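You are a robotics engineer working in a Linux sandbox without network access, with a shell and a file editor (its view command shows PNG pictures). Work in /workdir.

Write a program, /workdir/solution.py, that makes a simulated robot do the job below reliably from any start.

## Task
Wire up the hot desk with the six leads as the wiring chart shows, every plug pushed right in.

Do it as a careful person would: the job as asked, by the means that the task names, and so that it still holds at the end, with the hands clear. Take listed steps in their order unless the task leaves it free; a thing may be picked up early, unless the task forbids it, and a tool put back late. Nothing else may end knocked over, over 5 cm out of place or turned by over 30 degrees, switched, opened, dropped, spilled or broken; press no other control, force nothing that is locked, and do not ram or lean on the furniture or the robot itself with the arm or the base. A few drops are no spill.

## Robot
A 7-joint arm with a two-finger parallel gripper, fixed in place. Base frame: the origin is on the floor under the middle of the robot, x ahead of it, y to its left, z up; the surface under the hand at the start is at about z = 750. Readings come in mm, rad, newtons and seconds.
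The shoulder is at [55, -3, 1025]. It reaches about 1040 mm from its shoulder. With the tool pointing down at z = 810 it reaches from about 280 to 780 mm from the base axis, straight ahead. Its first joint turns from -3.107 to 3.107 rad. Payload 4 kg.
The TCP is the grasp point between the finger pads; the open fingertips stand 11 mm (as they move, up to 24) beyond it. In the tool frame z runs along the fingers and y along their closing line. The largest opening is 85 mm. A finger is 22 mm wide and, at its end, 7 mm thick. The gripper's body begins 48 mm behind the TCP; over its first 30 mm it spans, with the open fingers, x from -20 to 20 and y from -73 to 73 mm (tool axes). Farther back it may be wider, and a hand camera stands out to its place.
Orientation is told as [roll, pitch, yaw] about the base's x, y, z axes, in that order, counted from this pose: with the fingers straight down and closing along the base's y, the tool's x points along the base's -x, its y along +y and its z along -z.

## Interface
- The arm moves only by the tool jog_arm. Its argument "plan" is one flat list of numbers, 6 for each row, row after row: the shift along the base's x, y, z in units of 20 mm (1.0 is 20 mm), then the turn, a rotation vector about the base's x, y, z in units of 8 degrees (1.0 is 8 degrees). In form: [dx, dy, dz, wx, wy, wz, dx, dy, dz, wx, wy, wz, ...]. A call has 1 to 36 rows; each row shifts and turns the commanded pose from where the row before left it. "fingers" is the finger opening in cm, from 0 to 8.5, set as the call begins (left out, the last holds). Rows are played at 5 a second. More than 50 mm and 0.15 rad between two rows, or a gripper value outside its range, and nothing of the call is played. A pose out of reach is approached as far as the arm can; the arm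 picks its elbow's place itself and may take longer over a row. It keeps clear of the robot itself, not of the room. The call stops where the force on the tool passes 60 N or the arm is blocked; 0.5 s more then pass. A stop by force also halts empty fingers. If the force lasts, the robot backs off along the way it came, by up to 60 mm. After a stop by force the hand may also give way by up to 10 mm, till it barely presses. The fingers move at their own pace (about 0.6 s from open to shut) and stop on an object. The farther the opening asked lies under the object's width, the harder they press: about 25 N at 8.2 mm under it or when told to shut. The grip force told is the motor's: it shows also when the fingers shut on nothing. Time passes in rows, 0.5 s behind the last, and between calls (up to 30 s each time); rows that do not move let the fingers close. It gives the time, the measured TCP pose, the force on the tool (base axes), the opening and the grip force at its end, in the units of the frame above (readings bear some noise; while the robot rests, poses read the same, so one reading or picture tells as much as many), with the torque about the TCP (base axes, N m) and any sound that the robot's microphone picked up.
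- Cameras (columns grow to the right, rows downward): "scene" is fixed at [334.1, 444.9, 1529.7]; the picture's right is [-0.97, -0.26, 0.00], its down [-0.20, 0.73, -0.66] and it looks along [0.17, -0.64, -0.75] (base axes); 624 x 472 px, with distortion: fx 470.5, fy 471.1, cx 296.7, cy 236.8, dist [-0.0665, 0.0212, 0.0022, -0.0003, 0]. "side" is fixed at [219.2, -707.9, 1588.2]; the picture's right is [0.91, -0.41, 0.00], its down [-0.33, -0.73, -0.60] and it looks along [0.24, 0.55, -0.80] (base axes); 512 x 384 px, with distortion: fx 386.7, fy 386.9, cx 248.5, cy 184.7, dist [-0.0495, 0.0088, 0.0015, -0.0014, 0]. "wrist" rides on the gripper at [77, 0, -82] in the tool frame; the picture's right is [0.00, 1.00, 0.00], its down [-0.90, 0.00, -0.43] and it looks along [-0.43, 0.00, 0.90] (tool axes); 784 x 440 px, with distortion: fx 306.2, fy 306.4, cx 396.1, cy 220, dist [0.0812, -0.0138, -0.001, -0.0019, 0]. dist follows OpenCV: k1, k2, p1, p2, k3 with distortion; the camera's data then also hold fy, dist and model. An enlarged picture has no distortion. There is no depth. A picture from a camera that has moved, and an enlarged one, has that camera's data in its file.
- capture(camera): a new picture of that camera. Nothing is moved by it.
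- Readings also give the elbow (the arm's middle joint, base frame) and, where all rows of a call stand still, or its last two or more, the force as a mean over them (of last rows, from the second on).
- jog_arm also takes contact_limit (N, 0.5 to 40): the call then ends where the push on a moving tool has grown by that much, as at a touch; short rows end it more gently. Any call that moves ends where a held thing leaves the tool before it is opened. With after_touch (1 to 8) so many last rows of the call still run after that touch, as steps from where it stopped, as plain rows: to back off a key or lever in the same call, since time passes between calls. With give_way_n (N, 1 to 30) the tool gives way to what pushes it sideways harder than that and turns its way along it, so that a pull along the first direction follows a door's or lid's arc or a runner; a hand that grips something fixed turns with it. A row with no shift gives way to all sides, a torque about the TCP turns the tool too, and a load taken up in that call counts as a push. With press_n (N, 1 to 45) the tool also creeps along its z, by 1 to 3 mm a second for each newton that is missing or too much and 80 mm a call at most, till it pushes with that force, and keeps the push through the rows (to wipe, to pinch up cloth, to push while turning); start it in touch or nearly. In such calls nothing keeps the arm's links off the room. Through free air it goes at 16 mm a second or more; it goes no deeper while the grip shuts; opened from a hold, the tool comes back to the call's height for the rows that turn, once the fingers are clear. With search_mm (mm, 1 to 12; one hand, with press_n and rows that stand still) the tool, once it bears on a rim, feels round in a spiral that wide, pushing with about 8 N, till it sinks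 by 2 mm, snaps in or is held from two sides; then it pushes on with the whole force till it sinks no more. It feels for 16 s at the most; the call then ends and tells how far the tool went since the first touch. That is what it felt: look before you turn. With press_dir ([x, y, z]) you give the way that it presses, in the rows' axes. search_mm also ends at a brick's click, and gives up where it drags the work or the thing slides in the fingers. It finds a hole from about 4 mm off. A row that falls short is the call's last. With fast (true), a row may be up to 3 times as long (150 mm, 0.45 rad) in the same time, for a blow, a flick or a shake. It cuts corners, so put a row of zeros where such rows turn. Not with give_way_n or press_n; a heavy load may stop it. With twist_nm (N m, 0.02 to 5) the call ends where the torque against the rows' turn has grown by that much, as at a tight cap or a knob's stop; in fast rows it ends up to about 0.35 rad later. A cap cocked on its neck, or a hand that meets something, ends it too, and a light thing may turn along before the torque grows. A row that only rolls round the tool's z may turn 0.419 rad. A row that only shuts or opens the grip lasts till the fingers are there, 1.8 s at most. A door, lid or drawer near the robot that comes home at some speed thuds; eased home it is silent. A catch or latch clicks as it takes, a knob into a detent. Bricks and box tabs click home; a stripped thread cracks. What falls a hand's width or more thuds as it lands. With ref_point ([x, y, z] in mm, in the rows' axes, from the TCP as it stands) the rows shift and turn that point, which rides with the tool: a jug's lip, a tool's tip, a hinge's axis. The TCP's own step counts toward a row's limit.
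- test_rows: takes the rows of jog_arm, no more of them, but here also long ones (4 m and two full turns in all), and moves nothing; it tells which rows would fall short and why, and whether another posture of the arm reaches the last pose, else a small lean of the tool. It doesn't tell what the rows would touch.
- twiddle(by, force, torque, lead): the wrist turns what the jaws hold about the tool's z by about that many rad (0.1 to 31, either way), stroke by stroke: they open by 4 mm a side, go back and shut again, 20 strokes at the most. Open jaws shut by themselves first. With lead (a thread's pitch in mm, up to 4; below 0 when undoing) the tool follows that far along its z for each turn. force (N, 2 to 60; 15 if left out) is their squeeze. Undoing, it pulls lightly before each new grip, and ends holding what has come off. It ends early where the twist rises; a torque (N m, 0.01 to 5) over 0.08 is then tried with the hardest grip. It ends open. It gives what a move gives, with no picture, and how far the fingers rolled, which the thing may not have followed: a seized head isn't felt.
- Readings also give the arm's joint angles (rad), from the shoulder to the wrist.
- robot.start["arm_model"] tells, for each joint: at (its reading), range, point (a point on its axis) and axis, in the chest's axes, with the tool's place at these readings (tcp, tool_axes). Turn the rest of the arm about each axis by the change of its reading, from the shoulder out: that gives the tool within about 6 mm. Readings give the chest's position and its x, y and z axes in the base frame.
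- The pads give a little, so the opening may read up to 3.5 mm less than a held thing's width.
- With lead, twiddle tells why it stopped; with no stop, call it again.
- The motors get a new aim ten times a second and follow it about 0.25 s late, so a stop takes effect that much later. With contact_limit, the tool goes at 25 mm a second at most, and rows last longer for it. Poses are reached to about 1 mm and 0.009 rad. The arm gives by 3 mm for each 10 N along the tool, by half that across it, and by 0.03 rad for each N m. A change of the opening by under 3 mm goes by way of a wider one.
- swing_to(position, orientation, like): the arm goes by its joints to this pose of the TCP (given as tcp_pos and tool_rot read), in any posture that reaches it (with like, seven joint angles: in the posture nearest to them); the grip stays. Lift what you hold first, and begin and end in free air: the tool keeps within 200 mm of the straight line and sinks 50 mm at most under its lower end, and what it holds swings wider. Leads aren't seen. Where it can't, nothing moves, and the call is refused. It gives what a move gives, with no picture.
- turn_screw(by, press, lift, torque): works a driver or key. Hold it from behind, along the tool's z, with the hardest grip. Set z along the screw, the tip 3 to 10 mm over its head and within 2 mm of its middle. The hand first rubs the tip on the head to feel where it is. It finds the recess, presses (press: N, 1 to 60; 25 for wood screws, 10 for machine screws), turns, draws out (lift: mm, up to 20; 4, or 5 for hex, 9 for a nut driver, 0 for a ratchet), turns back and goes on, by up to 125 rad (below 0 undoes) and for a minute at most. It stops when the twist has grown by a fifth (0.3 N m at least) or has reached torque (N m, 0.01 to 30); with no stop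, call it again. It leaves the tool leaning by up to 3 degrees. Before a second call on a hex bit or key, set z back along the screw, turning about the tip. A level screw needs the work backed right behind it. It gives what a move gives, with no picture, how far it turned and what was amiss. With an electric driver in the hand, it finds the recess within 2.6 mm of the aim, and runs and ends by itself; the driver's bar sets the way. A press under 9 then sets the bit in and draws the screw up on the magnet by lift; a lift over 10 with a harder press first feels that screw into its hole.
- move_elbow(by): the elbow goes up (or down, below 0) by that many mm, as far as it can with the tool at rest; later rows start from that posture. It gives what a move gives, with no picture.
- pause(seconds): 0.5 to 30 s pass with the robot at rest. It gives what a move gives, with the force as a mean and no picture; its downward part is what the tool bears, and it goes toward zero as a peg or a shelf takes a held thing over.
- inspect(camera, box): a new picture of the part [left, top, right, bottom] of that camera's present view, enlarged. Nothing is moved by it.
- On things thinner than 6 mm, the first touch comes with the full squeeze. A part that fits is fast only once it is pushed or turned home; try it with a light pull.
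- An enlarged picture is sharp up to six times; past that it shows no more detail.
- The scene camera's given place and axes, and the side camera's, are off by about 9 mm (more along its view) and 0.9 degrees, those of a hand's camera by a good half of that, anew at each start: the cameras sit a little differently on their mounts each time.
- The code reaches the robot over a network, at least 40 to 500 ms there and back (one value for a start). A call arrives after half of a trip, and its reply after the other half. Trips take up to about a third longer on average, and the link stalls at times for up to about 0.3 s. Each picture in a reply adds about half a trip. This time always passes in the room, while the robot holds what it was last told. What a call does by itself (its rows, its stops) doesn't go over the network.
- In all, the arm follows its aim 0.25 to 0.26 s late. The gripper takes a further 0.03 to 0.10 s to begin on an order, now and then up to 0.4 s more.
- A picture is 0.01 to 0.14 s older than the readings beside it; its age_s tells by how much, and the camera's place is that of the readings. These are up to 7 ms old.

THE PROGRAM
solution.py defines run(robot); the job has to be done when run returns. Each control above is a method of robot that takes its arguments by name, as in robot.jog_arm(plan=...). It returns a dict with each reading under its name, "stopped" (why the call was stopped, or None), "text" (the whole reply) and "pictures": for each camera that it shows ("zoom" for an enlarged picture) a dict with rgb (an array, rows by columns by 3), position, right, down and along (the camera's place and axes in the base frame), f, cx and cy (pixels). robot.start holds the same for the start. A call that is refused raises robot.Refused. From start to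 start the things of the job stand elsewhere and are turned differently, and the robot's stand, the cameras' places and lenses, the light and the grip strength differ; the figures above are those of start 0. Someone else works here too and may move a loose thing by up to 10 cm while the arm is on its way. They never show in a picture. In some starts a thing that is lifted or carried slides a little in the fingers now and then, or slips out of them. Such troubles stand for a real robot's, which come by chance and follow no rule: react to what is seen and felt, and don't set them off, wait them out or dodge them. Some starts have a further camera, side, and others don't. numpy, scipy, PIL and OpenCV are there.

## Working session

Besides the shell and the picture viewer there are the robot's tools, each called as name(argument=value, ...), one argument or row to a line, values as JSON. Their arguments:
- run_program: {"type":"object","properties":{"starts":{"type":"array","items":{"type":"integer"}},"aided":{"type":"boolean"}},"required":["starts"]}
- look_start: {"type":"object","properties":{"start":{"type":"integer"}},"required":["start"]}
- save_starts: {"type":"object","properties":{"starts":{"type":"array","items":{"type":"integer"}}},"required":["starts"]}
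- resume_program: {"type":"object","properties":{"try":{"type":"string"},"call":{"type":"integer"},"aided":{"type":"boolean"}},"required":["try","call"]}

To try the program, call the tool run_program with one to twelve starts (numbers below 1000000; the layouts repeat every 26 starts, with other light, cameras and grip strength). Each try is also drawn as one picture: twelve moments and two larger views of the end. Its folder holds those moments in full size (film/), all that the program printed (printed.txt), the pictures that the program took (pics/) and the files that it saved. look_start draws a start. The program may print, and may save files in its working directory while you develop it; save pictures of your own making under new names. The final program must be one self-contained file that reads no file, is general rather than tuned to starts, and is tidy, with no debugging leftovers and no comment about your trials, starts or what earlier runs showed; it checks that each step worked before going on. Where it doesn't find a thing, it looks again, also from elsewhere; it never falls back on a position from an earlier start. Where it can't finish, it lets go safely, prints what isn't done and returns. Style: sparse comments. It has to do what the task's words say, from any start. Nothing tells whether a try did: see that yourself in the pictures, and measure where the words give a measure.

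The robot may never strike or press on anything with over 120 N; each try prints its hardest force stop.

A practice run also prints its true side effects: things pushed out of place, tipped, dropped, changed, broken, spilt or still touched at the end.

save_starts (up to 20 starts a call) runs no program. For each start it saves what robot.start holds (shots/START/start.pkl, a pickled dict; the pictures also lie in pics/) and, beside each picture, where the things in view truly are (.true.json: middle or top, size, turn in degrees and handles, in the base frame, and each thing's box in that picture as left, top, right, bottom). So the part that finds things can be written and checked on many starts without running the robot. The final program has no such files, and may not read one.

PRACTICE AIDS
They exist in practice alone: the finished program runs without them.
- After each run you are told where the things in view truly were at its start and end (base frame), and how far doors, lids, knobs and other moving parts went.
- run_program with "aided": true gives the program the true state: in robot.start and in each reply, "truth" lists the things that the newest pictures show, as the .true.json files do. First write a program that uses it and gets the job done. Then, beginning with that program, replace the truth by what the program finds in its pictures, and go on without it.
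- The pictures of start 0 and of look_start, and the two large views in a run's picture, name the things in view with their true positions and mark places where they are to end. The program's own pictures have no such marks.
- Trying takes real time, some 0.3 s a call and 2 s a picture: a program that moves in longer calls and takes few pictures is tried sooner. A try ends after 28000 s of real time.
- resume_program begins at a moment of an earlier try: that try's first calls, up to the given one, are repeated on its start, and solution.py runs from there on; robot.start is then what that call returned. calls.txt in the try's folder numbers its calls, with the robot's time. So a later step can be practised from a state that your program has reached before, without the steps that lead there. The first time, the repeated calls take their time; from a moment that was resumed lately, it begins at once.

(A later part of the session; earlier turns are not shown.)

```bash
cd /workdir && cat src/a_head.py src/m_arm.py src/d_hand.py
```

```text
"""Wires up the hot desk: six leads, twelve plugs.

Work is done in the rail's frame: x goes into the devices' front, y runs to the left along it
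from the dock's USB socket, z is the height over the desk. Lengths are in mm, angles in degrees.
"""
import itertools
from collections import namedtuple
from functools import cached_property, lru_cache

import cv2
import numpy as np
from scipy.ndimage import gaussian_filter1d, map_coordinates, maximum_filter1d
from scipy.optimize import least_squares
from scipy.spatial import cKDTree
from scipy.spatial.transform import Rotation

DESK_Z = 750.0
SOCKET_Z = 42.4

# body width and height, tip length, width and height, cord radius, round or not
Kind = namedtuple("Kind", "width height tip tip_w tip_h cord round")
POWER = Kind(12, 12, 10, 5.5, 5.5, 2.0, True)
NETWORK = Kind(14, 12, 13, 11.7, 8, 2.5, False)
USB = Kind(16, 10, 9, 12, 4.5, 2.0, False)
AUDIO = Kind(10, 10, 14, 3.5, 3.5, 1.75, True)
VIDEO = Kind(20, 11, 9, 14, 4.5, 2.5, False)
BODY, SLEEVE = 28.0, 10.0

# place along the rail, kind, on a white device or not
SOCKETS = {
    "PHONE NET": (395, NETWORK, False), "PHONE PC": (335, NETWORK, False),
    "OUTLET DATA": (226, NETWORK, True), "OUTLET POWER": (174, POWER, True),
    "DOCK POWER": (100, POWER, False), "DOCK LAN": (50, NETWORK, False),
    "DOCK USB": (0, USB, False), "DOCK AUDIO": (-50, AUDIO, False),
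    "DOCK VIDEO": (-100, VIDEO, False), "READER USB": (-173, USB, True),
    "SPEAKER AUDIO": (-253, AUDIO, False), "MONITOR VIDEO": (-350, VIDEO, False),
}
# the wiring chart, each lead's left socket first
CHART = {
    "black": ("OUTLET POWER", "DOCK POWER"), "blue": ("PHONE NET", "OUTLET DATA"),
    "yellow": ("PHONE PC", "DOCK LAN"), "white": ("DOCK USB", "READER USB"),
    "green": ("DOCK AUDIO", "SPEAKER AUDIO"), "red": ("DOCK VIDEO", "MONITOR VIDEO"),
}
KIND = {colour: SOCKETS[ends[0]][1] for colour, ends in CHART.items()}
COLOUR = {name: colour for colour, ends in CHART.items() for name in ends}

UP = np.array([0.0, 0.0, 1.0])
FINGERS_DOWN = np.diag([-1.0, 1.0, -1.0])


def turn(yaw=0.0, pitch=0.0, roll=0.0):
    """A positive pitch raises the x axis."""
    return Rotation.from_euler("xyz", [roll, -pitch, yaw], degrees=True).as_matrix()


def hand(yaw, lean):
    """The tool's axes with the camera behind the fingers and the wrist leaning back."""
    return turn(yaw, lean) @ FINGERS_DOWN


def heading(yaw):
    return np.array([np.cos(np.radians(yaw)), np.sin(np.radians(yaw)), 0.0])


def wrap(angle):
    return (angle + 180.0) % 360.0 - 180.0


def rotvec(matrix):
    return Rotation.from_matrix(matrix).as_rotvec()


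def rotation(vector):
    return Rotation.from_rotvec(vector).as_matrix()


def grid(xs, ys, zs):
    return np.stack(np.meshgrid(xs, ys, zs, indexing="ij"), -1).reshape(-1, 3).astype(float)


class Frame:
    """An upright frame, given in the robot's base frame."""

    def __init__(self, x=0.0, y=0.0, z=DESK_Z, yaw=0.0):
        self.origin, self.yaw, self.axes = np.array([x, y, z], float), yaw, turn(yaw)

    def from_base(self, point):
        return (np.asarray(point, float) - self.origin) @ self.axes

    def to_base(self, point):
        return np.asarray(point, float) @ self.axes.T + self.origin


class View:
    """A picture with its camera placed in a frame; mount corrects the camera's given place and axes."""

    def __init__(self, picture, frame, mount=np.zeros(6)):
        self.picture, self.rgb = picture, picture["rgb"]
        given = rotation(rotvec(np.array([picture[k] for k in ("right", "down", "along")], float).T))
        self.axes = frame.axes.T @ given @ rotation(mount[3:])
        self.eye = frame.from_base(np.array(picture["position"], float) + given @ mount[:3])
        self.focal = np.array([picture["f"], picture.get("fy", picture["f"])], float)
        self.middle = np.array([picture["cx"], picture["cy"]], float)
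        self.dist = np.array(picture.get("dist", np.zeros(5)), float)

    def project(self, points):
        """Pixels of points; those behind or far beside the camera land outside the picture."""
        c = (np.asarray(points, float) - self.eye) @ self.axes
        depth = np.maximum(c[..., 2], 1e-3)
        x, y = c[..., 0] / depth, c[..., 1] / depth
        r2 = np.minimum(x * x + y * y, 3.0)
        k1, k2, p1, p2 = self.dist[:4]
        gain = 1 + k1 * r2 + k2 * r2 * r2
        x, y = np.clip(x, -3, 3), np.clip(y, -3, 3)
        bent = np.stack([x * gain + 2 * p1 * x * y + p2 * (r2 + 2 * x * x),
                         y * gain + p1 * (r2 + 2 * y * y) + 2 * p2 * x * y], -1)
        return np.where((c[..., 2] > 1)[..., None], bent * self.focal + self.middle, -1e4)

    def sees(self, points, margin=0):
        pixels = self.project(points)
        return np.all((pixels >= margin) & (pixels <= np.array(self.rgb.shape[1::-1]) - 1 - margin), -1)

    def sample(self, image, points):
        """Values of an image of this view at a 2D array of points."""
        pixels = self.project(points).astype(np.float32)
        return cv2.remap(image, pixels[..., 0], pixels[..., 1], cv2.INTER_LINEAR)

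    @cached_property
    def grey(self):
        return self.rgb.astype(np.float32).mean(2)


def plane(corner, across, down, shape):
    rows, columns = np.mgrid[:shape[0], :shape[1]]
    return np.asarray(corner, float) + columns[..., None] * np.asarray(across) + rows[..., None] * np.asarray(down)


# ---------------------------------------------------------------- the arm

class Arm:
    """Moves the tool and takes pictures, all in the frame that it was last given."""

    def __init__(self, robot):
        self.robot, self.reading = robot, robot.start
        self.frame, self.mount = Frame(), np.zeros(6)
        self.aim = self.base_pose()
        self.sounds = ""
        model = robot.start["arm_model"]
        joints = np.array(model["point"], float)
        self.shoulder = joints[1] + robot.start["chest position"]
        self.hand_length = np.linalg.norm(joints[5] - model["tcp"])

    def base_pose(self):
        axes = Rotation.from_euler("xyz", self.reading["tool_rot"]).as_matrix() @ FINGERS_DOWN
        return np.array(self.reading["tcp_pos"], float), axes

    def pose(self):
        place, axes = self.base_pose()
        return self.frame.from_base(place), self.frame.axes.T @ axes

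    def aimed(self):
        return self.frame.from_base(self.aim[0]), self.frame.axes.T @ self.aim[1]

    def force(self):
        return np.array(self.reading.get("mean force", self.reading["contact_force"]), float) @ self.frame.axes

    def in_posture(self):
        """Whether the elbow is up and the wrist is turned over, which is the posture that serves the whole rail."""
        joints = self.reading["joint angles"]
        return joints[1] > 0 and joints[2] > -0.8 and joints[4] > 1 and joints[5] < 0

    def stretch(self, place, axes):
        """How far the wrist is from the shoulder at this pose."""
        return np.linalg.norm(self.frame.to_base(place - axes[:, 2] * self.hand_length) - self.shoulder)

    def reaches(self, place, axes):
        return 265 < self.stretch(place, axes) < 722

    def can_follow(self, poses):
        """Whether the arm reaches all along the straight lines between poses."""
        wrists = np.array([self.frame.to_base(place - axes[:, 2] * self.hand_length) for place, axes in poses])
        between = np.linspace(wrists[:-1], wrists[1:], 9) - self.shoulder
        return all(self.reaches(*pose) for pose in poses) and np.linalg.norm(between, axis=-1).min() > 250

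    def follow(self, poses, step=48.0, wait=0, rest=0, fingers=None, **options):
        """Goes through poses in straight lines, with still rows before and after; False if it was stopped."""
        rows = [np.zeros(6)] * wait
        for place, axes in poses:
            target = self.frame.to_base(place), self.frame.axes @ axes
            shift, spin = target[0] - self.aim[0], rotvec(target[1] @ self.aim[1].T)
            count = int(np.ceil(max(np.linalg.norm(shift) / step, np.linalg.norm(spin) / min(0.14, step / 150), 1)))
            rows += [np.r_[shift / 20, np.degrees(spin) / 8] / count] * count
            self.aim = target
        rows += [np.zeros(6)] * rest
        if fingers is not None:
            options["fingers"] = float(np.clip(fingers / 10, 0, 8.5))
        for first in range(0, len(rows), 36):
            self.reading = self.robot.jog_arm(plan=np.ravel(rows[first:first + 36]).tolist(), **options)
            self.sounds += str(self.reading.get("heard", ""))
            if self.reading["stopped"] or "out of reach" in self.reading["text"]:
                log("short:", (self.reading["stopped"] or "OUT OF REACH")[:48], self.pose()[0], np.round(self.reading["joint angles"], 2).tolist())
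                self.aim = self.base_pose()
                return False
        return True

    def move(self, place, axes=None, **options):
        return self.follow([(np.asarray(place, float), self.aimed()[1] if axes is None else axes)], **options)

    def settle(self, place, axes):
        """Corrects the aim until the tool really is at a pose."""
        for _ in range(4):
            at, turned = self.pose()
            miss, spin = place - at, rotvec(axes @ turned.T)
            if np.abs(miss[1:]).max() < 0.5 and np.linalg.norm(spin) < 0.012:
                break
            aim = self.aimed()
            self.move(aim[0] + 0.8 * miss, rotation(0.8 * spin) @ aim[1], rest=2)

    def shift(self, by, **options):
        return self.move(self.aimed()[0] + by, **options)

    def grip(self, opening):
        self.shift(np.zeros(3), rest=2, fingers=opening)

    def correct(self, place, axes, **options):
        """Like move, but reckoned from where the tool is rather than where it was sent."""
        self.aim = self.base_pose()
        return self.move(place, axes, **options)

    def swing(self, place, axes, like):
        target = self.frame.to_base(place), self.frame.axes @ axes
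        angles = Rotation.from_matrix(target[1] @ FINGERS_DOWN).as_euler("xyz")
        self.reading = self.robot.swing_to(position=target[0].tolist(), orientation=angles.tolist(), like=like)
        self.aim = self.base_pose()

    def slide_frame(self, left):
        """Takes the rail and the camera to lie so much farther to the left than was thought."""
        self.frame = Frame(*self.frame.to_base([0, left, 0]), self.frame.yaw)
        self.mount = self.mount + [left, 0, 0, 0, 0, 0]

    def picture(self, camera="wrist"):
        return self.robot.capture(camera=camera)["pictures"][camera]

    def look(self):
        return View(self.picture(), self.frame, self.mount)

# ---------------------------------------------------------------- the hand's shape

PAD, FINGERTIP, FINGER = 11.0, 23.7, 7.0
# x, y and z ranges of the rail, its devices, the phone, the speaker, the screen and the chart
FIXTURES = np.array([
    [[-4, 200], [-411, 461], [0, 20]], [[0, 200], [-395, 443], [0, 84]],
    [[30, 200], [277, 443], [0, 110]], [[5, 200], [380, 443], [0, 140]],
    [[0, 200], [-288, -218], [0, 150]], [[90, 200], [-570, -130], [0, 700]], [[150, 400], [-570, 600], [0, 700]],
], float)


def hand_parts(opening):
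    """The x, y and z ranges of the boxes that make up one half of the hand, in the tool's frame."""
    gap = opening / 2
    return np.array([((-PAD, PAD), (gap, gap + FINGER), (5, FINGERTIP)), ((-13, 13), (gap, gap + 16), (-15, 5)),
                     ((-16, 16), (gap, gap + 32), (-35, -15)), ((-20, 20), (0, 68), (-78, -45)),
                     ((-52, 45), (0, 45), (-310, -76)), ((45, 83), (0, 45), (-100, -81))])


@lru_cache(maxsize=None)
def hand_points(opening):
    half = np.vstack([block(*part, 14) for part in hand_parts(opening)])
    return np.vstack([half, half * [1, -1, 1]])


def clears_fixtures(place, axes, opening):
    """Whether the hand keeps off the fixtures and the desk."""
    points = (place + hand_points(opening) @ axes.T)[:, None]
    inside = (points > FIXTURES[..., 0] - 1.5) & (points < FIXTURES[..., 1] + 1.5)
    return not inside.all(2).any() and points[..., 2].min() > -1


def clears_points(points, place, axes, opening):
    """Whether the hand keeps off points as it comes down along its fingers and closes them."""
    x, y, z = ((points - place) @ axes).T[..., None]
    limits = hand_parts(opening)[..., 1] + 1
    return not np.any((abs(x) < limits[:, 0]) & (abs(y) < limits[:, 1]) & (z < limits[:, 2]))


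def pinch_pose(place, yaw, lean):
    """The tool's pose with the fingertips just over the desk and their front edge at a place on it."""
    sin, cos = np.sin(np.radians(lean)), np.cos(np.radians(lean))
    tcp = np.r_[place[:2], 0.8 + PAD * abs(sin) + FINGERTIP * cos] - heading(yaw) * (PAD * cos + FINGERTIP * sin)
    return tcp, hand(yaw, lean)


def tilted(place, axes, pivot, angle):
    """A pose that leans back by so much more, about a pivot."""
    spin = turn(pitch=angle)
    return pivot + spin @ (place - pivot), spin @ axes


def grasp_pose(plug, lean, back=0):
    return pinch_pose(plug.centre + heading(plug.yaw) * (BODY / 2 - 4.5 - back), plug.yaw, lean)


def room(points, half_sizes):
    """How far points keep from a rectangle round the origin, leaving out a few stray ones."""
    gaps = np.max(np.abs(points[:, :2]) - half_sizes, 1)
    return np.partition(np.r_[gaps, [99.0] * 4], 3)[3]


def finger_room(points, place, axes, opening):
    """How far points keep from the way that the fingers come down and close."""
    return room((points - place) @ axes, [PAD, opening / 2 + FINGER])


class Hold:
    """Where a plug's centre and axes lie in the tool's frame."""

    def __init__(self, plug, place, axes):
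        # the fingers centre the plug and line it up with themselves
        across = np.cross(UP, np.cross(axes[:, 1], UP))
        self.centre = (plug.centre - place) @ axes * [1, 0, 1]
        self.axes = axes.T @ turn(np.degrees(np.arctan2(-across[0], across[1])))

    def tool_pose(self, centre, yaw=0.0):
        axes = turn(yaw) @ self.axes.T
        return np.asarray(centre, float) - axes @ self.centre, axes

    def plug_centre(self, place, axes):
        return place + axes @ self.centre
```

```bash
cd /workdir && sed -n 34,50p runs/024_start14/calls.txt | cut -c1-420; ls runs/024_start14 runs/024_start14/pics | head -30
```

```text
34 80.2 s jog_arm
35 83.3 s jog_arm
36 86.3 s jog_arm
37 87.5 s jog_arm
38 90.2 s jog_arm
39 91.6 s jog_arm
40 93.0 s jog_arm
41 96.1 s jog_arm
42 97.2 s jog_arm
43 99.7 s jog_arm
44 100.6 s jog_arm
45 103.4 s jog_arm
46 104.8 s jog_arm
47 107.0 s jog_arm
48 109.6 s jog_arm
49 111.6 s jog_arm
50 111.6 s capture
runs/024_start14:
calls.txt
film
film.png
log.pkl
log.txt
pics
printed.txt
solution.py

runs/024_start14/pics:
000_scene.json
000_scene.png
000_side.json
000_side.png
000_wrist.json
000_wrist.png
004_wrist.json
004_wrist.png
006_wrist.json
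006_wrist.png
009_wrist.json
009_wrist.png
011_wrist.json
011_wrist.png
014_wrist.json
014_wrist.png
016_wrist.json
016_wrist.png
019_wrist.json
```

```bash
cd /workdir && cat src/n_plan.py
```

```text
# ---------------------------------------------------------------- what to do next

# with aside, shut fingers come down that far off and ease raised cords away before they open
Grip = namedtuple("Grip", "place axes width opening aside", defaults=[None])
Pull = namedtuple("Pull", "grip place axes goal")
LANE, CARRY_Z, HOVER, DRAG_Z, RAISED_Z = -85.0, 68.0, 62.0, 6.0, 18.0
LEAD_SPAN = 335.0
NOTHING = np.zeros((0, 3))


def seat(name):
    """Where the centre of a plug is when it is right in."""
    return socket_place(name) - [BODY / 2, 0, 0]


def seated_parts(name, cord):
    """Points that fill a seated plug and a length of its cord."""
    kind = SOCKETS[name][1]
    parts = ((BODY, kind.width / 2, kind.height / 2), (BODY + SLEEVE + cord, 3.5, 3.5))
    return socket_place(name) + np.vstack([block((-x, 0), (-y, y), (-z, z), 4) for x, y, z in parts])


def carry_path(plug, hold, name, aside=None):
    """Tool poses that lift a plug over the other leads and set it before its socket."""
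    starts = [plug.centre] if aside is None else [plug.centre + UP * DRAG_Z, plug.centre + UP * DRAG_Z + aside]
    out = [hold.tool_pose(centre, plug.yaw) for centre in (*starts, np.r_[starts[-1][:2], CARRY_Z])]
    before = seat(name) - [KIND[plug.colour].tip + 5, 0, 0]
    over = hold.tool_pose(np.r_[before[:2], CARRY_Z])
    lane = [(np.r_[LANE, place[1:]], axes) for place, axes in (out[-1], over)]
    return [*out, *lane, over, hold.tool_pose(before)]


def loop_of(colour):
    """About where a lead will hang once both its plugs are in: middle, half span and depth."""
    left, right = (SOCKETS[name][0] for name in CHART[colour])
    return (left + right) / 2, (left - right) / 2, 245 - 0.21 * (left - right)


def hindrance(colour, plug):
    """How much the finished loop of one lead would hinder the fetching of another's plug."""
    middle, half, depth = loop_of(colour)
    out = np.linspace(0, 1, 40) ** 0.6
    side = half * (1 - out ** 2.2) ** 0.7
    x, y = plug.centre[0], abs(plug.centre[1] - middle)
    distance = np.hypot(x + out * depth, y - side).min()
    travel = abs(plug.centre[1] - loop_of(plug.colour)[0])
    inside = y < np.interp(-x, out * depth, side, right=-1)
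    return np.clip((45 - distance) / 27, 0, 1) + inside * (0.15 + travel / 600)


class DistanceMap:
    """How far spots on the desk are from the nearest of some points, seen from above."""

    def __init__(self, points):
        free = np.ones((int(-DESK_FRONT), int(DESK_LEFT - DESK_RIGHT)), np.uint8)
        cells = np.clip(np.round(points[:, :2] - TopView.CORNER).astype(int), 0, np.array(free.shape) - 1)
        free[tuple(cells.T)] = 0
        crowd = cv2.boxFilter(1 - free, -1, (7, 7), normalize=False)
        self.distances = cv2.distanceTransform(free | (crowd < 3), cv2.DIST_L2, 5)

    def __call__(self, spots):
        cells = np.moveaxis(spots[..., :2] - TopView.CORNER, -1, 0)
        return map_coordinates(self.distances, cells, order=1, mode="nearest")

    def plug_room(self, kind, centres, yaws):
        """The room that the fingers would have round plugs."""
        ways = np.stack([np.cos(np.radians(yaws)), np.sin(np.radians(yaws))], -1)
        needs = ((-14, 10), (-6, 13), (4, 13), (12, 7), (BODY / 2 + kind.tip - 4, 2))
        return np.min([self(centres + ways * along) - kind.width / 2 - need for along, need in needs], 0)


class Desk:
    """What a survey found, and the ways to take hold of it."""

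    def __init__(self, survey, arm, wired, tried):
        self.arm, self.wired, self.lodged, self.plugs = arm, set(wired), [], {}
        for colour, names in CHART.items():
            empty = [name for name in names if name not in wired]
            doubtful = [name for name in names if name in wired and survey.filled(name, 6) < 0.4]
            plugs = survey.plugs(colour, len(empty + doubtful)) if empty + doubtful else []
            come_out = doubtful[:sum(plug.score > 0.5 for plug in plugs[len(empty):])]
            missing = max(len(empty) - sum(plug.score > SURE for plug in plugs), 0)
            lodged = [name for name in empty if name in tried and survey.filled(name, 20) > 0.5][:missing]
            self.wired, self.lodged = self.wired.difference(come_out), self.lodged + lodged
            self.plugs[colour] = plugs[:len(self.empty(colour))]
        self.cords = survey.cords(sum(self.plugs.values(), []))
        # the rail's foot lies in deep shadow
        self.cords["black"] = self.cords["black"][self.cords["black"][:, 0] < -16 - self.cords["black"][:, 2] * 0.7]
        self.seated = np.vstack([NOTHING] + [seated_parts(name, 0) for name in self.wired])
        self.stiff = np.vstack([NOTHING] + [seated_parts(name, 20) for name in self.wired])

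    def empty(self, colour):
        return [name for name in CHART[colour] if name not in self.wired and name not in self.lodged]

    def all_found(self, colour):
        return len(self.plugs[colour]) == len(self.empty(colour))

    def others(self, plug):
        """For each colour, the points that are neither this plug nor the cord behind it."""
        found, kind = {}, KIND[plug.colour]
        for colour, points in self.cords.items():
            off = cKDTree(plug.course[:, :2]).query(points[:, :2])[0]
            if colour == plug.colour:
                blur = 0 if plug.score > SURE else 14
                points = points[(off > 6 + 0.6 * points[:, 2]) & ~covers(plug, points, 20 + blur, blur * 1.3)]
            elif colour == "black":
                shadow = (off < 6) | covers(plug, points, BODY / 2 + SLEEVE, kind.width / 2 + 2.5)
                points = points[~shadow | (points[:, 2] > 7)]
            stubs = [seated_parts(name, 24) for name in CHART[colour] if name in self.wired]
            parts = [part for other in self.plugs[colour] if other is not plug for part in plug_parts(other)]
            found[colour] = np.vstack([points, *stubs, *parts])
        return found

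    def fits(self, place, axes, opening):
        """Whether the hand can come down to this pose."""
        return (all(self.arm.reaches(at, axes) and clears_fixtures(at, axes, opening)
                    for at in (place, place - axes[:, 2] * HOVER / 2, place - axes[:, 2] * HOVER))
                and clears_points(self.seated, place, axes, opening))

    def poses(self, plug, name, backs=(0,)):
        """Poses of the hand from which a plug can be picked up, carried and put into its socket, best first."""
        width = KIND[plug.colour].width
        for back, lean in itertools.product(backs, (15, 20, 10, 25, 30, 5, 35, 40, 44, 47)):
            pose = grasp_pose(plug, lean, back)
            hold = Hold(plug, *pose)
            if (abs(plug.yaw) < 120 and self.fits(*pose, width + 9) and self.arm.can_follow(carry_path(plug, hold, name))
                    and self.arm.reaches(*hold.tool_pose(seat(name)))
                    and clears_fixtures(*hold.tool_pose(seat(name)), width)):
                yield pose

    @staticmethod
    def nose_room(plug, points):
        kind = KIND[plug.colour]
        local = (points - plug.centre) @ turn(plug.yaw) - [BODY / 2 + kind.tip / 2 - 3, 0, 0]
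        return room(local, [kind.tip / 2 + 3, kind.tip_w / 2])

    def way_in(self, plug, raised, place, axes):
        """The least shift of a plug that takes it and the shut fingers out from under raised cords, or None."""
        kind = KIND[plug.colour]
        near = raised[np.linalg.norm(raised[:, :2] - plug.centre[:2], axis=1) < 110]
        for aside in sorted(grid(np.arange(-32, 17, 4), np.arange(-28, 29, 4), [0]), key=np.linalg.norm):
            local = (near - plug.centre - aside) @ turn(plug.yaw) - [kind.tip / 2, 0, 0]
            nose = plug.centre + aside + heading(plug.yaw) * (BODY / 2 + kind.tip)
            if (room(local, [BODY / 2 + kind.tip / 2, kind.width / 2]) > 1 and (aside[0] <= 0 or nose[0] < -12)
                    and finger_room(near, place + aside, axes, 2) > 2 and self.fits(place + aside, axes, kind.width)):
                return aside
        return None

    def grasp(self, plug, name, slack):
        """A grip with which the plug can go straight to its socket, or None. slack is how much may be brushed."""
        points, width, grips = np.vstack(list(self.others(plug).values())), KIND[plug.colour].width, []
        low, raised = points[points[:, 2] < RAISED_Z], points[points[:, 2] >= RAISED_Z]
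        if plug.score < SURE - slack / 50 or self.nose_room(plug, low) < -slack:
            return None
        for rank, pose in enumerate(self.poses(plug, name, (0, 4, 8) if slack > 3 else (0,))):
            for opening, price in ((width + 9, 0), (width + 6, 0.8)):
                spare = min(finger_room(low, *pose, opening), 2)
                overhead = min(finger_room(raised, *pose, opening), self.nose_room(plug, raised) + 1, 2)
                if spare <= -slack or finger_room(self.stiff, *pose, opening + 10) < -0.6 * slack:
                    continue
                aside = None if overhead > 1 else self.way_in(plug, raised, *pose)
                if aside is not None:
                    price += 1.5 + np.linalg.norm(aside) / 15
                elif overhead > -slack:
                    price += 2 - overhead
                else:
                    continue
                grips.append((spare - price - rank / 10, Grip(*pose, width, opening, aside)))
            if grips and grips[0][0] >= 2:
                break
        return max(grips, key=lambda option: option[0], default=(0, None))[1]

    def blocks(self, plug):
        """The colours that are in the way of the fingers at a plug."""
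        pose, opening = grasp_pose(plug, 15), KIND[plug.colour].width + 6
        return {colour for colour, points in self.others(plug).items()
                if min(finger_room(points, *pose, opening), self.nose_room(plug, points)) < 0}

    def order(self):
        """The unfinished leads: begun ones first, the rest so that they hinder each other least."""
        begun = [colour for colour in CHART if len(self.empty(colour)) == 1]
        rest = [colour for colour in CHART if len(self.empty(colour)) == 2]
        blocks = {colour: [self.blocks(plug) for plug in self.plugs[colour]] for colour in rest}
        cost = {(first, later): sum(hindrance(first, plug) for plug in self.plugs[later])
                + 0.8 * sum(later in colours for colours in blocks[first])
                + 2 * (self.all_found(later) and not self.all_found(first))
                for first, later in itertools.permutations(rest, 2)}
        best = min(itertools.permutations(rest), key=lambda order: sum(map(cost.get, itertools.combinations(order, 2))))
        return begun + list(best)

    def pairs(self, colour):
        """Plugs that may go next, each with its socket, so that the lead's ends don't cross."""
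        plugs, names = self.plugs[colour], self.empty(colour)
        if len(plugs) < 2:
            return [(plug, min(names, key=lambda name: abs(SOCKETS[name][0] - plug.centre[1]))) for plug in plugs]
        leftward = np.cross(UP, heading(plugs[0].yaw) + heading(plugs[1].yaw) + heading(0) / 2)
        plugs = sorted(plugs, key=lambda plug: -plug.centre @ leftward)
        outward = [side * (SOCKETS[name][0] - plug.centre[1]) for plug, name, side in zip(plugs, names, (1, -1))]
        return [(plugs[k], names[k]) for k in np.argsort(outward)[::-1] if outward[k] >= min(max(outward), -10)]

    def handles(self, plug, points, slack):
        """Grips with room on a plug and its cord, nearest first: distance from the plug, spot, heading, grip."""
        kind, last = KIND[plug.colour], -99
        spots = [(back, plug.centre - heading(plug.yaw) * back, plug.yaw, kind.width)
                 for back in (0, 7, 14) if plug.score > SURE]
        spots += [(22 + 5 * k, np.r_[plug.course[k, :2], 0], plug.course[k - 2:k + 3, 2].mean(), 2 * kind.cord)
                  for k in range(3, len(plug.course) - 2) if plug.course[k - 1:k + 2, 3].min() > 0.4]
        for back, spot, yaw in ((back, spot, wrap(yaw)) for back, spot, yaw, _ in spots):
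            width = kind.width if back < 20 else 2 * kind.cord
            facings = [facing for facing in sorted((yaw, wrap(yaw + 180)), key=abs) if abs(facing) < 120]
            for lean, facing in itertools.product((0, 15, -15, 30, -30, 45), facings * (back >= last + 20)):
                grip = Grip(*pinch_pose(spot + heading(facing) * PAD, facing, lean), width, width + 8)
                if finger_room(points, *grip[:2], grip.opening) > 0.5 - slack and self.fits(*grip[:2], grip.opening):
                    last = back
                    yield back, spot[:2], facing, grip
                    break

    def pull(self, plug, name, slack, tried):
        """A way to drag a plug to where it can be grasped, or None. It avoids the ways that were tried."""
        kind, others = KIND[plug.colour], self.others(plug)
        points = np.vstack(list(others.values()))
        tied = np.vstack([NOTHING] + [others[c] for c in CHART if c != plug.colour and len(self.empty(c)) < 2])
        anything, low = DistanceMap(points), DistanceMap(points[points[:, 2] < RAISED_Z])
        loose, taut = DistanceMap(points[points[:, 2] > DRAG_Z]), DistanceMap(tied[tied[:, 2] > DRAG_Z + 1])
        ties = [socket_place(other)[:2] for other in CHART[plug.colour] if other in self.wired]
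        # once a lead's other end is in, the plug springs back from a turn and from part of a shift
        most = np.array([0] if ties and abs(plug.yaw) < 100 else [0, 30, 60, 100])
        stops = (-1, -3) if ties else (-1,)
        moves = grid(np.arange(-150, 151, 10), np.arange(-150, 151, 10), np.unique(np.clip(-plug.yaw, -most, most)))
        shifts, spins, steps = moves[:, :2], moves[:, 2], np.linspace(0.1, 1, 10)
        lengths, options = np.linalg.norm(shifts, axis=1), []
        for back, spot, facing, grip in itertools.islice(self.handles(plug, points, slack), 5):
            outcomes = follow_cord(plug, spot, np.interp(back, [20, 110], [0, 1]), shifts, spins, steps)
            spare = np.min([bonus + distances.plug_room(kind, centres[k], yaws[k]) for centres, yaws in outcomes
                            for k in stops for distances, bonus in ((low, 0), (anything, 8))], 0)
            centres, yaws = np.mean([o[0] for o in outcomes], 0), np.mean([o[1][-1] for o in outcomes], 0)
            hands, goals = spot + steps[:, None, None] * shifts, centres[-1]
            strained = np.maximum.accumulate(taut(hands) < min(13, taut(spot[None])[0] - 1)).mean(0) * lengths
            brushed = (0.2 * np.clip((14 - loose(hands)) / 10, 0, 1)
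                       + 0.25 * np.clip(1 - (low(centres) - 2) / (kind.width / 2), 0, 1)).mean(0) * lengths
            merit = (np.minimum(spare, 14 + 6 * len(tried)) - brushed - strained - 0.03 * lengths - 0.06 * back
                     - 0.06 * np.abs(yaws) - 0.02 * np.abs(spins) - 0.01 * np.abs(goals[:, 1] - SOCKETS[name][0])
                     - 0.3 * np.clip(goals[:, 0] + 65, 0, None) - 0.3 * np.clip(-215 - goals[:, 0], 0, None))
            for tie in ties:
                merit -= np.clip(np.linalg.norm(goals - tie, axis=1) - LEAD_SPAN, 0, None)
            for earlier in tried:
                merit -= (10 * np.clip(1 - np.linalg.norm(goals - earlier.goal, axis=1) / 40, 0, 1)
                          + 5 * (np.linalg.norm(grip.place - earlier.grip.place) < 10))
            allowed = ((lengths > 15) & (np.abs(facing + spins) < 120) & (spot[0] + shifts[:, 0] > DESK_FRONT + 25)
                       & (strained <= slack) & (merit > -4 - 3 * slack))
            best = [k for k in np.argsort(-merit) if allowed[k]][:150]
            options += [(merit[k], grip, spot, moves[k], goals[k], yaws[k]) for k in best]
        for merit, grip, spot, move, goal, yaw in sorted(options, key=lambda option: -option[0]):
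            pivot, spin = np.r_[spot, 0], turn(move[2])
            place, axes = pivot + np.r_[move[:2], 0] + spin @ (grip.place - pivot), spin @ grip.axes
            moved = plug._replace(centre=np.r_[goal, plug.centre[2]], yaw=yaw)
            if self.fits(place, axes, grip.opening) and (abs(yaw) >= 120 or any(self.poses(moved, name))):
                DBG["pull"] = dict(merit=round(merit, 1), move=move, back=np.linalg.norm(spot - plug.centre[:2]).round(), goal=goal, yaw=round(yaw), lean=round(np.degrees(np.arccos(-axes[2, 2] * 0.99999))))
                return Pull(grip, place, axes, goal)
        return None

    def resting_places(self, plug, name):
        """Spots before a socket where a held plug can be laid down, the freest first."""
        points = np.vstack([points for colour, points in self.cords.items() if colour != plug.colour]
                           + [part for plugs in self.plugs.values() for other in plugs if other is not plug
                              for part in plug_parts(other)])
        spots = grid(np.arange(-170, -74, 8), SOCKETS[name][0] + np.arange(-64, 65, 8), [KIND[plug.colour].height / 2])
        spare = DistanceMap(points).plug_room(KIND[plug.colour], spots[:, :2], np.zeros(len(spots)))
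        return spots[np.argsort(0.04 * np.linalg.norm(spots - seat(name), axis=1) - np.minimum(spare, 16))]


def follow_cord(plug, spot, slackness, shifts, spins, steps):
    """Two guesses at a plug's centres and yaws as a spot on its cord is moved: stiffly, and trailing."""
    arm = complex(*(plug.centre[:2] - spot)) + 1e-6
    hands = complex(*spot) + steps[:, None] * (shifts @ [1, 1j])
    stiff, trailing, last = np.radians(steps[:, None] * spins), [], np.full(len(shifts), complex(*plug.centre[:2]))
    for at in hands:
        trailing.append(np.angle((last - at) / arm))
        last = at + arm * np.exp(1j * trailing[-1])
    guesses = []
    for angles in (stiff, stiff + slackness * (np.array(trailing) - stiff)):
        centres = hands + arm * np.exp(1j * angles)
        guesses.append((np.stack([centres.real, centres.imag], -1), plug.yaw + np.degrees(angles)))
    return guesses
```

```bash
cd /workdir && cat src/b_rail.py src/c_leads.py
```

```text
# ---------------------------------------------------------------- the rail

# height, x range, y range and weight of light (+) and dark (-) patches
RAIL_LOOK = [
    (0, -36, -12, -410, 460, 1.0), (0, -12, 60, 475, 510, 1.0), (0, -12, 60, -460, -425, 1.0),
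    (20, 0, 18, -405, 130, -0.7), (20, 0, 18, 270, 455, -0.7),
    (84, 6, 66, 150, 250, 1.0), (84, 6, 84, -120, 120, -0.5), (84, 0, 12, -198, -148, 2.0),
    (84, 6, 84, -390, -225, -0.3), (84, 6, 100, 385, 440, -0.5),
]


def find_rail(views, yaws):
    """The rail's frame to about 2 cm from its light and dark parts, and how well they matched (0 to 1)."""
    cell, corner, shape, start = 6.0, np.array([-60, -480]), (30, 170), np.array([200, -1100, 0])
    stencils = {}
    for z, x0, x1, y0, y1, weight in RAIL_LOOK:
        (i0, j0), (i1, j1) = np.round((np.array([[x0, y0], [x1, y1]]) - corner) / cell).astype(int)
        stencils.setdefault(z, np.zeros(shape, np.float32))[i0:i1, j0:j1] = weight
    full = sum(np.abs(s).sum() for s in stencils.values())
    lights = []
    for view in views:
        grey = cv2.GaussianBlur(view.grey, (0, 0), 1.0)
        lights.append(np.clip((grey / np.percentile(grey, 85) - 0.6) / 0.15, -1, 1).astype(np.float32))
    flat = plane(start, [0, cell, 0], [cell, 0, 0], (150, 370))

    def best_at(yaw):
        score = 0
        for z, stencil in stencils.items():
            points = (flat + z * UP) @ turn(yaw).T
            seen = sum(view.sample(light, points) for view, light in zip(views, lights))
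            score = score + cv2.matchTemplate(seen, stencil, cv2.TM_CCORR)
        i, j = np.unravel_index(score.argmax(), score.shape)
        x, y, _ = turn(yaw) @ (start + [i * cell - corner[0] - cell / 2, j * cell - corner[1] - cell / 2, 0])
        return score[i, j] / full / len(views), yaw, x, y

    rough = max(best_at(yaw) for yaw in yaws)[1]
    score, yaw, x, y = max(best_at(rough + d) for d in np.arange(-2, 2.1, 0.5))
    return Frame(x, y, DESK_Z, yaw), score


def socket_stencil(kind, on_white, cell):
    fine = 4
    half = np.round(np.array([12.5, 17.0]) / cell).astype(int)
    z, y = np.abs(np.meshgrid(*[(np.arange((2 * n + 1) * fine) - ((2 * n + 1) * fine - 1) / 2) * cell / fine
                                for n in half], indexing="ij"))
    stencil = np.where((y < 14) & (z < 10.5), 1.0, 1.15 if on_white else 0.3).astype(np.float32)
    w, h = kind.tip_w / 2 + 0.3, kind.tip_h / 2 + 0.5
    stencil[np.hypot(y, z) < w if kind.round else (y < w) & (z < h)] = 0.25
    return cv2.resize(stencil, None, fx=1 / fine, fy=1 / fine, interpolation=cv2.INTER_AREA)


def socket_place(name):
    return np.array([0.0, SOCKETS[name][0], SOCKET_Z])


def peak_offset(before, at, after):
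    return (before - after) / (2 * min(before - 2 * at + after, -1e-9))


def socket_match(view, name, reach, cell):
    """How much the front looks like this empty socket, up to reach from where it is expected."""
    place = socket_place(name)
    if not view.sees(place, 12) or np.linalg.norm(place - view.eye) > 330:
        return None
    stencil = socket_stencil(*SOCKETS[name][1:], cell)
    shape = np.array(stencil.shape) + 2 * int(reach / cell)
    corner = place + np.array([0, shape[1] - 1, shape[0] - 1]) * cell / 2
    face = view.sample(view.grey, plane(corner, [0, -cell, 0], [0, 0, -cell], shape))
    return cv2.matchTemplate(face, stencil, cv2.TM_CCOEFF_NORMED)


def spot_socket(view, name, reach, cell):
    """The pixel of an empty socket that lies within reach of where it is expected, or None."""
    score, n = socket_match(view, name, reach, cell), int(reach / cell)
    if score is None:
        return None
    i, j = np.unravel_index(score.argmax(), score.shape)
    if score[i, j] < 0.8 or not (0 < i < 2 * n and 0 < j < 2 * n):
        return None
    shift = [0, j - n + peak_offset(*score[i, j - 1:j + 2]), i - n + peak_offset(*score[i - 1:i + 2, j])]
    return view.project(socket_place(name) - np.array(shift) * cell)


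def match_socket_row(pictures, frame, reach=60):
    """The frame shifted to where the whole row of sockets fits the pictures best."""
    found = []
    for ahead in range(-50, 51, 10):
        shifted = Frame(*frame.to_base([ahead, 0, 0]), frame.yaw)
        votes = np.zeros(2 * reach + 1)
        for view, name in itertools.product([View(picture, shifted) for picture in pictures], SOCKETS):
            score = socket_match(view, name, reach, 1.0)
            if score is not None:
                along = np.clip(score[reach - 14:reach + 15].max(0) - 0.6, 0, 1)
                votes += gaussian_filter1d(maximum_filter1d(along, 11), 4)
        found.append((votes.max(), ahead, reach - votes.argmax()))
    _, ahead, left = max(found)
    return Frame(*frame.to_base([ahead, left, 0]), frame.yaw)


def calibrate(pictures, frame):
    """Fits the rail's frame and the hand camera's mounting to the sockets in several pictures.

    Returns both, and how many sightings agree with them."""
    frame = match_socket_row(pictures, frame)
    state, agreeing = np.r_[np.zeros(6), frame.origin, frame.yaw], 0

    def views_of(state):
        return [View(picture, Frame(*state[6:]), state[:6]) for picture in pictures]

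    def misses(state):
        views = views_of(state)
        return np.array([(views[k].project(place) - pixel) / views[k].focal * np.linalg.norm(place - views[k].eye)
                         for k, place, pixel in seen])

    def residuals(state):
        return np.r_[misses(state).ravel(), state[:3] / 30, state[3:6] / 0.05, (state[8] - DESK_Z) * 1.5]

    for reach, cell, slack in ((22, 0.8, 3.0), (14, 0.6, 1.5), (6, 0.4, 0.5), (2, 0.25, 0.3)):
        seen = [(k, socket_place(name), spot_socket(view, name, reach, cell))
                for k, view in enumerate(views_of(state)) for name in SOCKETS]
        seen = [sighting for sighting in seen if sighting[2] is not None]
        if len(seen) < 8:
            return frame, np.zeros(6), 0
        state = least_squares(residuals, state, loss="soft_l1", f_scale=slack, x_scale="jac").x
        agreeing = int(np.sum(np.linalg.norm(misses(state), axis=1) < 0.7))
    return Frame(*state[6:]), state[:6], agreeing

# ---------------------------------------------------------------- the leads on the desk

Plug = namedtuple("Plug", "colour centre yaw score course", defaults=[0.0, None])
DESK_FRONT, DESK_BACK, DESK_RIGHT, DESK_LEFT = -326.0, -8.0, -560.0, 600.0
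CORD_HEIGHTS = np.arange(3, 47, 3.5)
SURE, FAINT = 0.62, 0.22


def desk_colour(view):
    """What the bare desk would look like at each pixel."""
    points = grid(np.arange(-300, -10, 6), np.arange(DESK_RIGHT, DESK_LEFT, 6), [0])
    columns, rows = view.project(points[view.sees(points)]).astype(int).T
    seen = view.rgb[rows, columns].astype(np.float32)
    seen = seen[seen.mean(1) > 0.6 * np.percentile(seen.mean(1), 80)]
    small = cv2.resize(view.rgb, None, fx=0.25, fy=0.25, interpolation=cv2.INTER_AREA).astype(np.float32) + 1
    desk = np.broadcast_to(np.median(seen, 0), small.shape)
    for slack in (0.4, 0.2, 0.12, 0.08):
        off = np.log(small / desk)
        bare = ((np.abs(off.mean(2)) < slack) & (np.ptp(off, axis=2) < 0.15)).astype(np.float32)[..., None] + 1e-4
        blend = np.where(bare > 0.5, small, desk) * bare
        desk = cv2.GaussianBlur(blend, (0, 0), 6) / cv2.GaussianBlur(bare, (0, 0), 6)[..., None]
    return cv2.resize(desk, view.rgb.shape[1::-1])


def tints(ratio):
    """For each lead, how much of its colour (0 to 1) is in a picture divided by the desk's colour."""
    r, g, b = cv2.split(ratio)
    top, low = np.maximum(np.maximum(r, g), b), np.minimum(np.minimum(r, g), b)
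    level = np.maximum(top, 0.45)
    maps = {"red": (r - np.maximum(g, b)) / level / 0.6, "green": (g - np.maximum(r, b)) / level / 0.37,
            "blue": (b - np.maximum(r, g)) / level / 0.43, "yellow": (np.minimum(r, g) - b) / level / 0.58,
            "black": (0.6 - top) / 0.22 - 4 * np.clip(top - low - 0.1, 0, 1)}
    # in shade, white is no lighter than the desk but still a little bluer
    bluish = np.minimum((cv2.GaussianBlur(maps["blue"], (0, 0), 0.7) - 0.025) / 0.055, (low - 0.8) / 0.15)
    bluish[cv2.dilate(maps["blue"], np.ones((9, 9))) > 0.3] = 0
    maps["white"] = np.maximum((low - 1.03) / 0.15, bluish)
    return {colour: np.clip(tint * 1.15 - 0.15, 0, 1) for colour, tint in maps.items()}


@lru_cache(maxsize=None)
def plug_stencil(kind, yaw, cell, slant=(0, 0)):
    """Weights that sum a top view of a lead's colour to about 1 on a plug's body and to much less elsewhere.

    slant is how far the plug's height drags its outline out, lengthwise and crosswise."""
    n = int(32 / cell)
    ahead, left = np.moveaxis(plane([-n * cell, -n * cell, 0], [0, cell, 0], [cell, 0, 0], (2 * n + 1,) * 2)
                              @ turn(yaw), -1, 0)[:2]

    def patch(x0, x1, y0, y1):
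        soft = [np.clip(d / cell + 0.5, 0, 1) for d in (ahead - x0, x1 - ahead, abs(left) - y0, y1 - abs(left))]
        weights = np.prod(soft, 0)
        return weights / weights.sum()

    half, side = np.array([BODY, kind.width]) / 2 + np.multiply(slant, (0.6, 0.3) if kind.round else (0.7, 0.8))
    return (0.25 * patch(-half, half, -9, 2.5) + 0.6 * patch(-half, half, 2.5, side)
            + 0.15 * patch(-half - 14, -half, -9, 2) - 0.4 * patch(-half, half, side, side + 6)
            - 0.1 * patch(half, half + 10, -9, 3) - 0.25 * patch(half, half + 10, 3, side + 1)
            - 0.15 * patch(-half - 12, -half, 4.5, side + 4)).astype(np.float32)


def block(xs, ys, zs, spacing):
    return grid(*[np.linspace(low, high, int((high - low) / spacing) + 2) for low, high in (xs, ys, zs)])


def plug_parts(plug):
    """Points that fill a plug's body, its sleeve and its tip."""
    kind, half = KIND[plug.colour], BODY / 2
    parts = (((-half, half), kind.width, kind.height), ((-half - SLEEVE, -half), 7, 7),
             ((half, half + kind.tip), kind.tip_w, kind.tip_h))
    return [plug.centre + block(xs, (-w / 2, w / 2), (-h / 2, h / 2), 5) @ turn(plug.yaw).T for xs, w, h in parts]


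def covers(plug, points, length, width):
    """Whether points lie within a length and a width of a plug's centre, seen from above."""
    return np.all(np.abs((points - plug.centre) @ turn(plug.yaw))[..., :2] < [length, width], -1)


class TopView:
    """A view's tints cast on the desk, at a pixel for each millimetre."""
    CORNER = np.array([DESK_FRONT, DESK_RIGHT])

    def __init__(self, view):
        self.eye = view.eye
        shape = int(DESK_BACK - DESK_FRONT), int(DESK_LEFT - DESK_RIGHT)
        pixels = view.project(plane([*self.CORNER, 0], [0, 1, 0], [1, 0, 0], shape)).astype(np.float32)
        ratio = (view.rgb / desk_colour(view)).astype(np.float32)
        self.maps = tints(cv2.remap(ratio, pixels, None, cv2.INTER_LINEAR, borderValue=(0.9, 0.9, 0.9)))
        self.maps["any"] = np.max(list(self.maps.values()), 0)
        self.maps["seen"] = cv2.remap(np.ones(ratio.shape[:2], np.float32), pixels, None, cv2.INTER_NEAREST)

    def cast(self, points):
        """The pixels on which points fall."""
        spread = self.eye[2] / (self.eye[2] - points[..., 2:])
        spots = self.eye[:2] + (points[..., :2] - self.eye[:2]) * spread - self.CORNER
        return np.ascontiguousarray(spots[..., ::-1], np.float32)

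    def sees(self, point):
        return map_coordinates(self.maps["seen"], self.cast(point)[::-1, None], order=0)[0] > 0.5

    def rays(self, colour):
        """Points, at each of the cords' heights, that this view shows in a colour."""
        spots = np.argwhere(self.maps[colour][::2, ::2] > 0.5)[:5000] * 2 + self.CORNER
        share = CORD_HEIGHTS[:, None, None] / self.eye[2]
        return np.c_[spots, np.zeros(len(spots))] * (1 - share) + self.eye * share

    def erase(self, colours, points):
        hull = cv2.convexHull(np.round(self.cast(points)).astype(np.int32))
        for colour in colours:
            cv2.polylines(cv2.fillConvexPoly(self.maps[colour], hull, 0), [hull], True, 0, 5)


class Survey:
    """The desk in front of the rail as several views of the hand camera show it."""

    def __init__(self, views):
        self.tops = [TopView(view) for view in views]
        self.plans = {}

    def shown(self, colour, points, covered=True):
        """How surely the two nearest views show a colour at a 2D array of points.

        With covered, another lead may hide it in one of them."""
        casts = [top.cast(points) for top in self.tops]
        own, other, seen = (np.array([cv2.remap(top.maps[name], cast, None, cv2.INTER_LINEAR)
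                                      for top, cast in zip(self.tops, casts)]) for name in (colour, "any", "seen"))
        away = [np.hypot(points[..., 0] - top.eye[0], points[..., 1] - top.eye[1]) for top in self.tops]
        pair = np.argsort(np.where(seen > 0.5, away, 1e6), 0)[:2]
        own, other, seen = (np.take_along_axis(values, pair, 0) for values in (own, other, seen))
        return np.minimum(own.max(0), np.where(seen > 0.5, other if covered else own, 1).min(0))

    def cloud(self, colour):
        """Points that a colour fills."""
        rays = np.concatenate([top.rays(colour) for top in self.tops] + [np.zeros((len(CORD_HEIGHTS), 1, 3))], 1)
        points = rays[self.shown(colour, rays, covered=False) > 0.5]
        return points[np.unique(np.round(points / 1.5).astype(int) @ [1 << 24, 1 << 12, 1], return_index=True)[1]]

    def on_plan(self, colour, spots):
        """How much of a colour is over spots on the desk, counting most for what lies low."""
        if colour not in self.plans:
            points, plan = self.cloud(colour), np.zeros_like(self.tops[0].maps["seen"])
            cells = np.clip(np.round(points[:, :2] - TopView.CORNER).astype(int), 0, np.array(plan.shape) - 1)
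            np.maximum.at(plan, tuple(cells.T), np.interp(points[:, 2], [4, 10], [1, 0.7]))
            self.plans[colour] = cv2.GaussianBlur(cv2.dilate(plan, np.ones((3, 3))), (0, 0), 1.3)
        return map_coordinates(self.plans[colour], (spots - TopView.CORNER).T, order=1)

    def trace(self, plug, length):
        """The course of the cord behind a plug: for each 5 mm its x, y, heading and how well it is seen."""
        start = plug.centre[:2] - heading(plug.yaw)[:2] * (BODY / 2 + 3)
        paths, merits, bends = np.r_[start, plug.yaw, 1.0][None, None], np.zeros(1), np.arange(-12, 13, 3.0)
        for _ in range(int(length / 5)):
            yaws = (paths[:, -1, 2:3] + bends).ravel()
            parents = np.repeat(np.arange(len(paths)), len(bends))
            spots = paths[parents, -1, :2] - 5 * np.c_[np.cos(np.radians(yaws)), np.sin(np.radians(yaws))]
            seen = self.on_plan(plug.colour, spots)
            merits = merits[parents] + seen - np.tile(bends / 22, len(paths)) ** 2
            order = np.argsort(-merits)
            cells = np.round(np.c_[spots, yaws / 4][order]).astype(int) @ [1 << 24, 1 << 12, 1]
            best = order[np.sort(np.unique(cells, return_index=True)[1])[:100]]
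            paths = np.concatenate([paths[parents[best]], np.c_[spots, yaws, seen][best, None]], 1)
            merits = merits[best]
        return paths[0, 1:]

    def refine(self, plug):
        """The best fit near a rough find."""
        kind, reach, middle = KIND[plug.colour], 5, plug.centre.copy()
        rays = np.array([top.eye - middle for top in self.tops]) @ turn(plug.yaw)
        slant = np.abs(rays[:, :2] / rays[:, 2:]).min(0) * kind.height / 2
        if plug.colour == "white":
            slant, middle[2] = slant * 0, middle[2] + 0.45 * kind.height
        stencil, fits = plug_stencil(kind, 0, 1.0, tuple(np.round(slant * 2) / 2)), []
        n = len(stencil) // 2 + reach
        square = plane([-n, -n, 0], [0, 1, 0], [1, 0, 0], (2 * n + 1,) * 2)
        local = self.shown(plug.colour, square + middle)
        for yaw in plug.yaw + np.arange(-12, 13, 1.5):
            pixels = np.ascontiguousarray((square @ turn(yaw).T + n)[..., 1::-1], np.float32)
            score = cv2.matchTemplate(cv2.remap(local, pixels, None, cv2.INTER_LINEAR), stencil, cv2.TM_CCORR)
            i, j = np.array(np.unravel_index(score[1:-1, 1:-1].argmax(), (2 * reach - 1,) * 2)) + 1
            fine = np.clip([peak_offset(*score[i - 1:i + 2, j]), peak_offset(*score[i, j - 1:j + 2])], -1, 1)
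            centre = plug.centre + turn(yaw) @ np.r_[fine + [i, j] - reach, 0]
            fits.append(Plug(plug.colour, centre, wrap(yaw), float(score[i, j])))
        return max(fits, key=lambda fit: fit.score)

    def judge(self, rough):
        """Fits a plug, and turns it so that its cord leaves at the back. A cord at neither or both ends scores low."""
        plug = self.refine(rough)
        both = [plug, plug._replace(yaw=plug.yaw + 180)]
        tails = [min(self.trace(way, 55)[2:, 3].mean() / 0.6, 1) for way in both]
        if tails[1] > tails[0] + 0.2:
            plug, tails = self.refine(both[1]), tails[::-1]
        doubt = 0.5 * max(0.6 - tails[0], 0) + np.interp(plug.score, [0.55, 0.7], [0.4, 0.1]) * tails[1] ** 2
        ahead = plug.centre + heading(plug.yaw) * 45
        in_view = any(top.sees(ahead) for top in self.tops) or ahead[0] > DESK_BACK - 20
        return plug._replace(score=float(plug.score - doubt - 0.4 * (not in_view and plug.score < SURE)))

    def plugs(self, colour, count):
        """As many of a lead's likeliest loose plugs as are asked for and found, best first."""
        kind, cell, yaws, found = KIND[colour], 2.0, range(-180, 180, 10), []
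        z = kind.height / 2
        corner = [DESK_FRONT, DESK_RIGHT, z + 0.45 * kind.height * (colour == "white")]
        points = plane(corner, [0, cell, 0], [cell, 0, 0], np.array(self.tops[0].maps["seen"].shape) // 2)
        top = self.shown(colour, points)
        scores = np.array([cv2.filter2D(top, -1, plug_stencil(kind, yaw, cell), borderType=cv2.BORDER_CONSTANT)
                           for yaw in yaws])
        score = scores.max(0)
        for _ in range(12):
            i, j = np.unravel_index(score.argmax(), score.shape)
            if score[i, j] < FAINT or sum(plug.score > SURE for plug in found) >= count:
                break
            found.append(self.judge(Plug(colour, np.r_[points[i, j, :2], z], yaws[scores[:, i, j].argmax()])))
            score[covers(found[-1], points, 30, 10)] = -1
            score[max(i - 3, 0):i + 4, max(j - 3, 0):j + 4] = -1
        best = []
        for plug in sorted(found, key=lambda plug: -plug.score):
            if plug.score > FAINT and not any(covers(other, plug.centre, 45 if plug.score < SURE else 25, 9)
                                              for other in best):
                best.append(plug)
        DBG[colour] = [round(p.score, 2) for p in best]
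        return [plug._replace(course=self.trace(plug, 160)) for plug in best[:count]]

    def filled(self, name, sag):
        """How surely the right cord comes out of a socket, sagging by no more than so much."""
        points = grid(np.arange(-56, -43, 2), SOCKETS[name][0] + np.arange(-8, 9), 44 - np.arange(0, sag + 3, 2))
        return self.shown(COLOUR[name], points.reshape(7, -1, 3)).max(1).mean()

    def cords(self, plugs):
        """For each colour, the points that its cord fills; the plugs are erased from the views for this."""
        for top, plug in itertools.product(self.tops, plugs):
            body, sleeve, tip = plug_parts(plug)
            top.erase([plug.colour], body)
            top.erase([plug.colour], sleeve)
            top.erase(["black", "white"], tip)
        return {colour: self.cloud(colour) for colour in CHART}
DBG = {}
```

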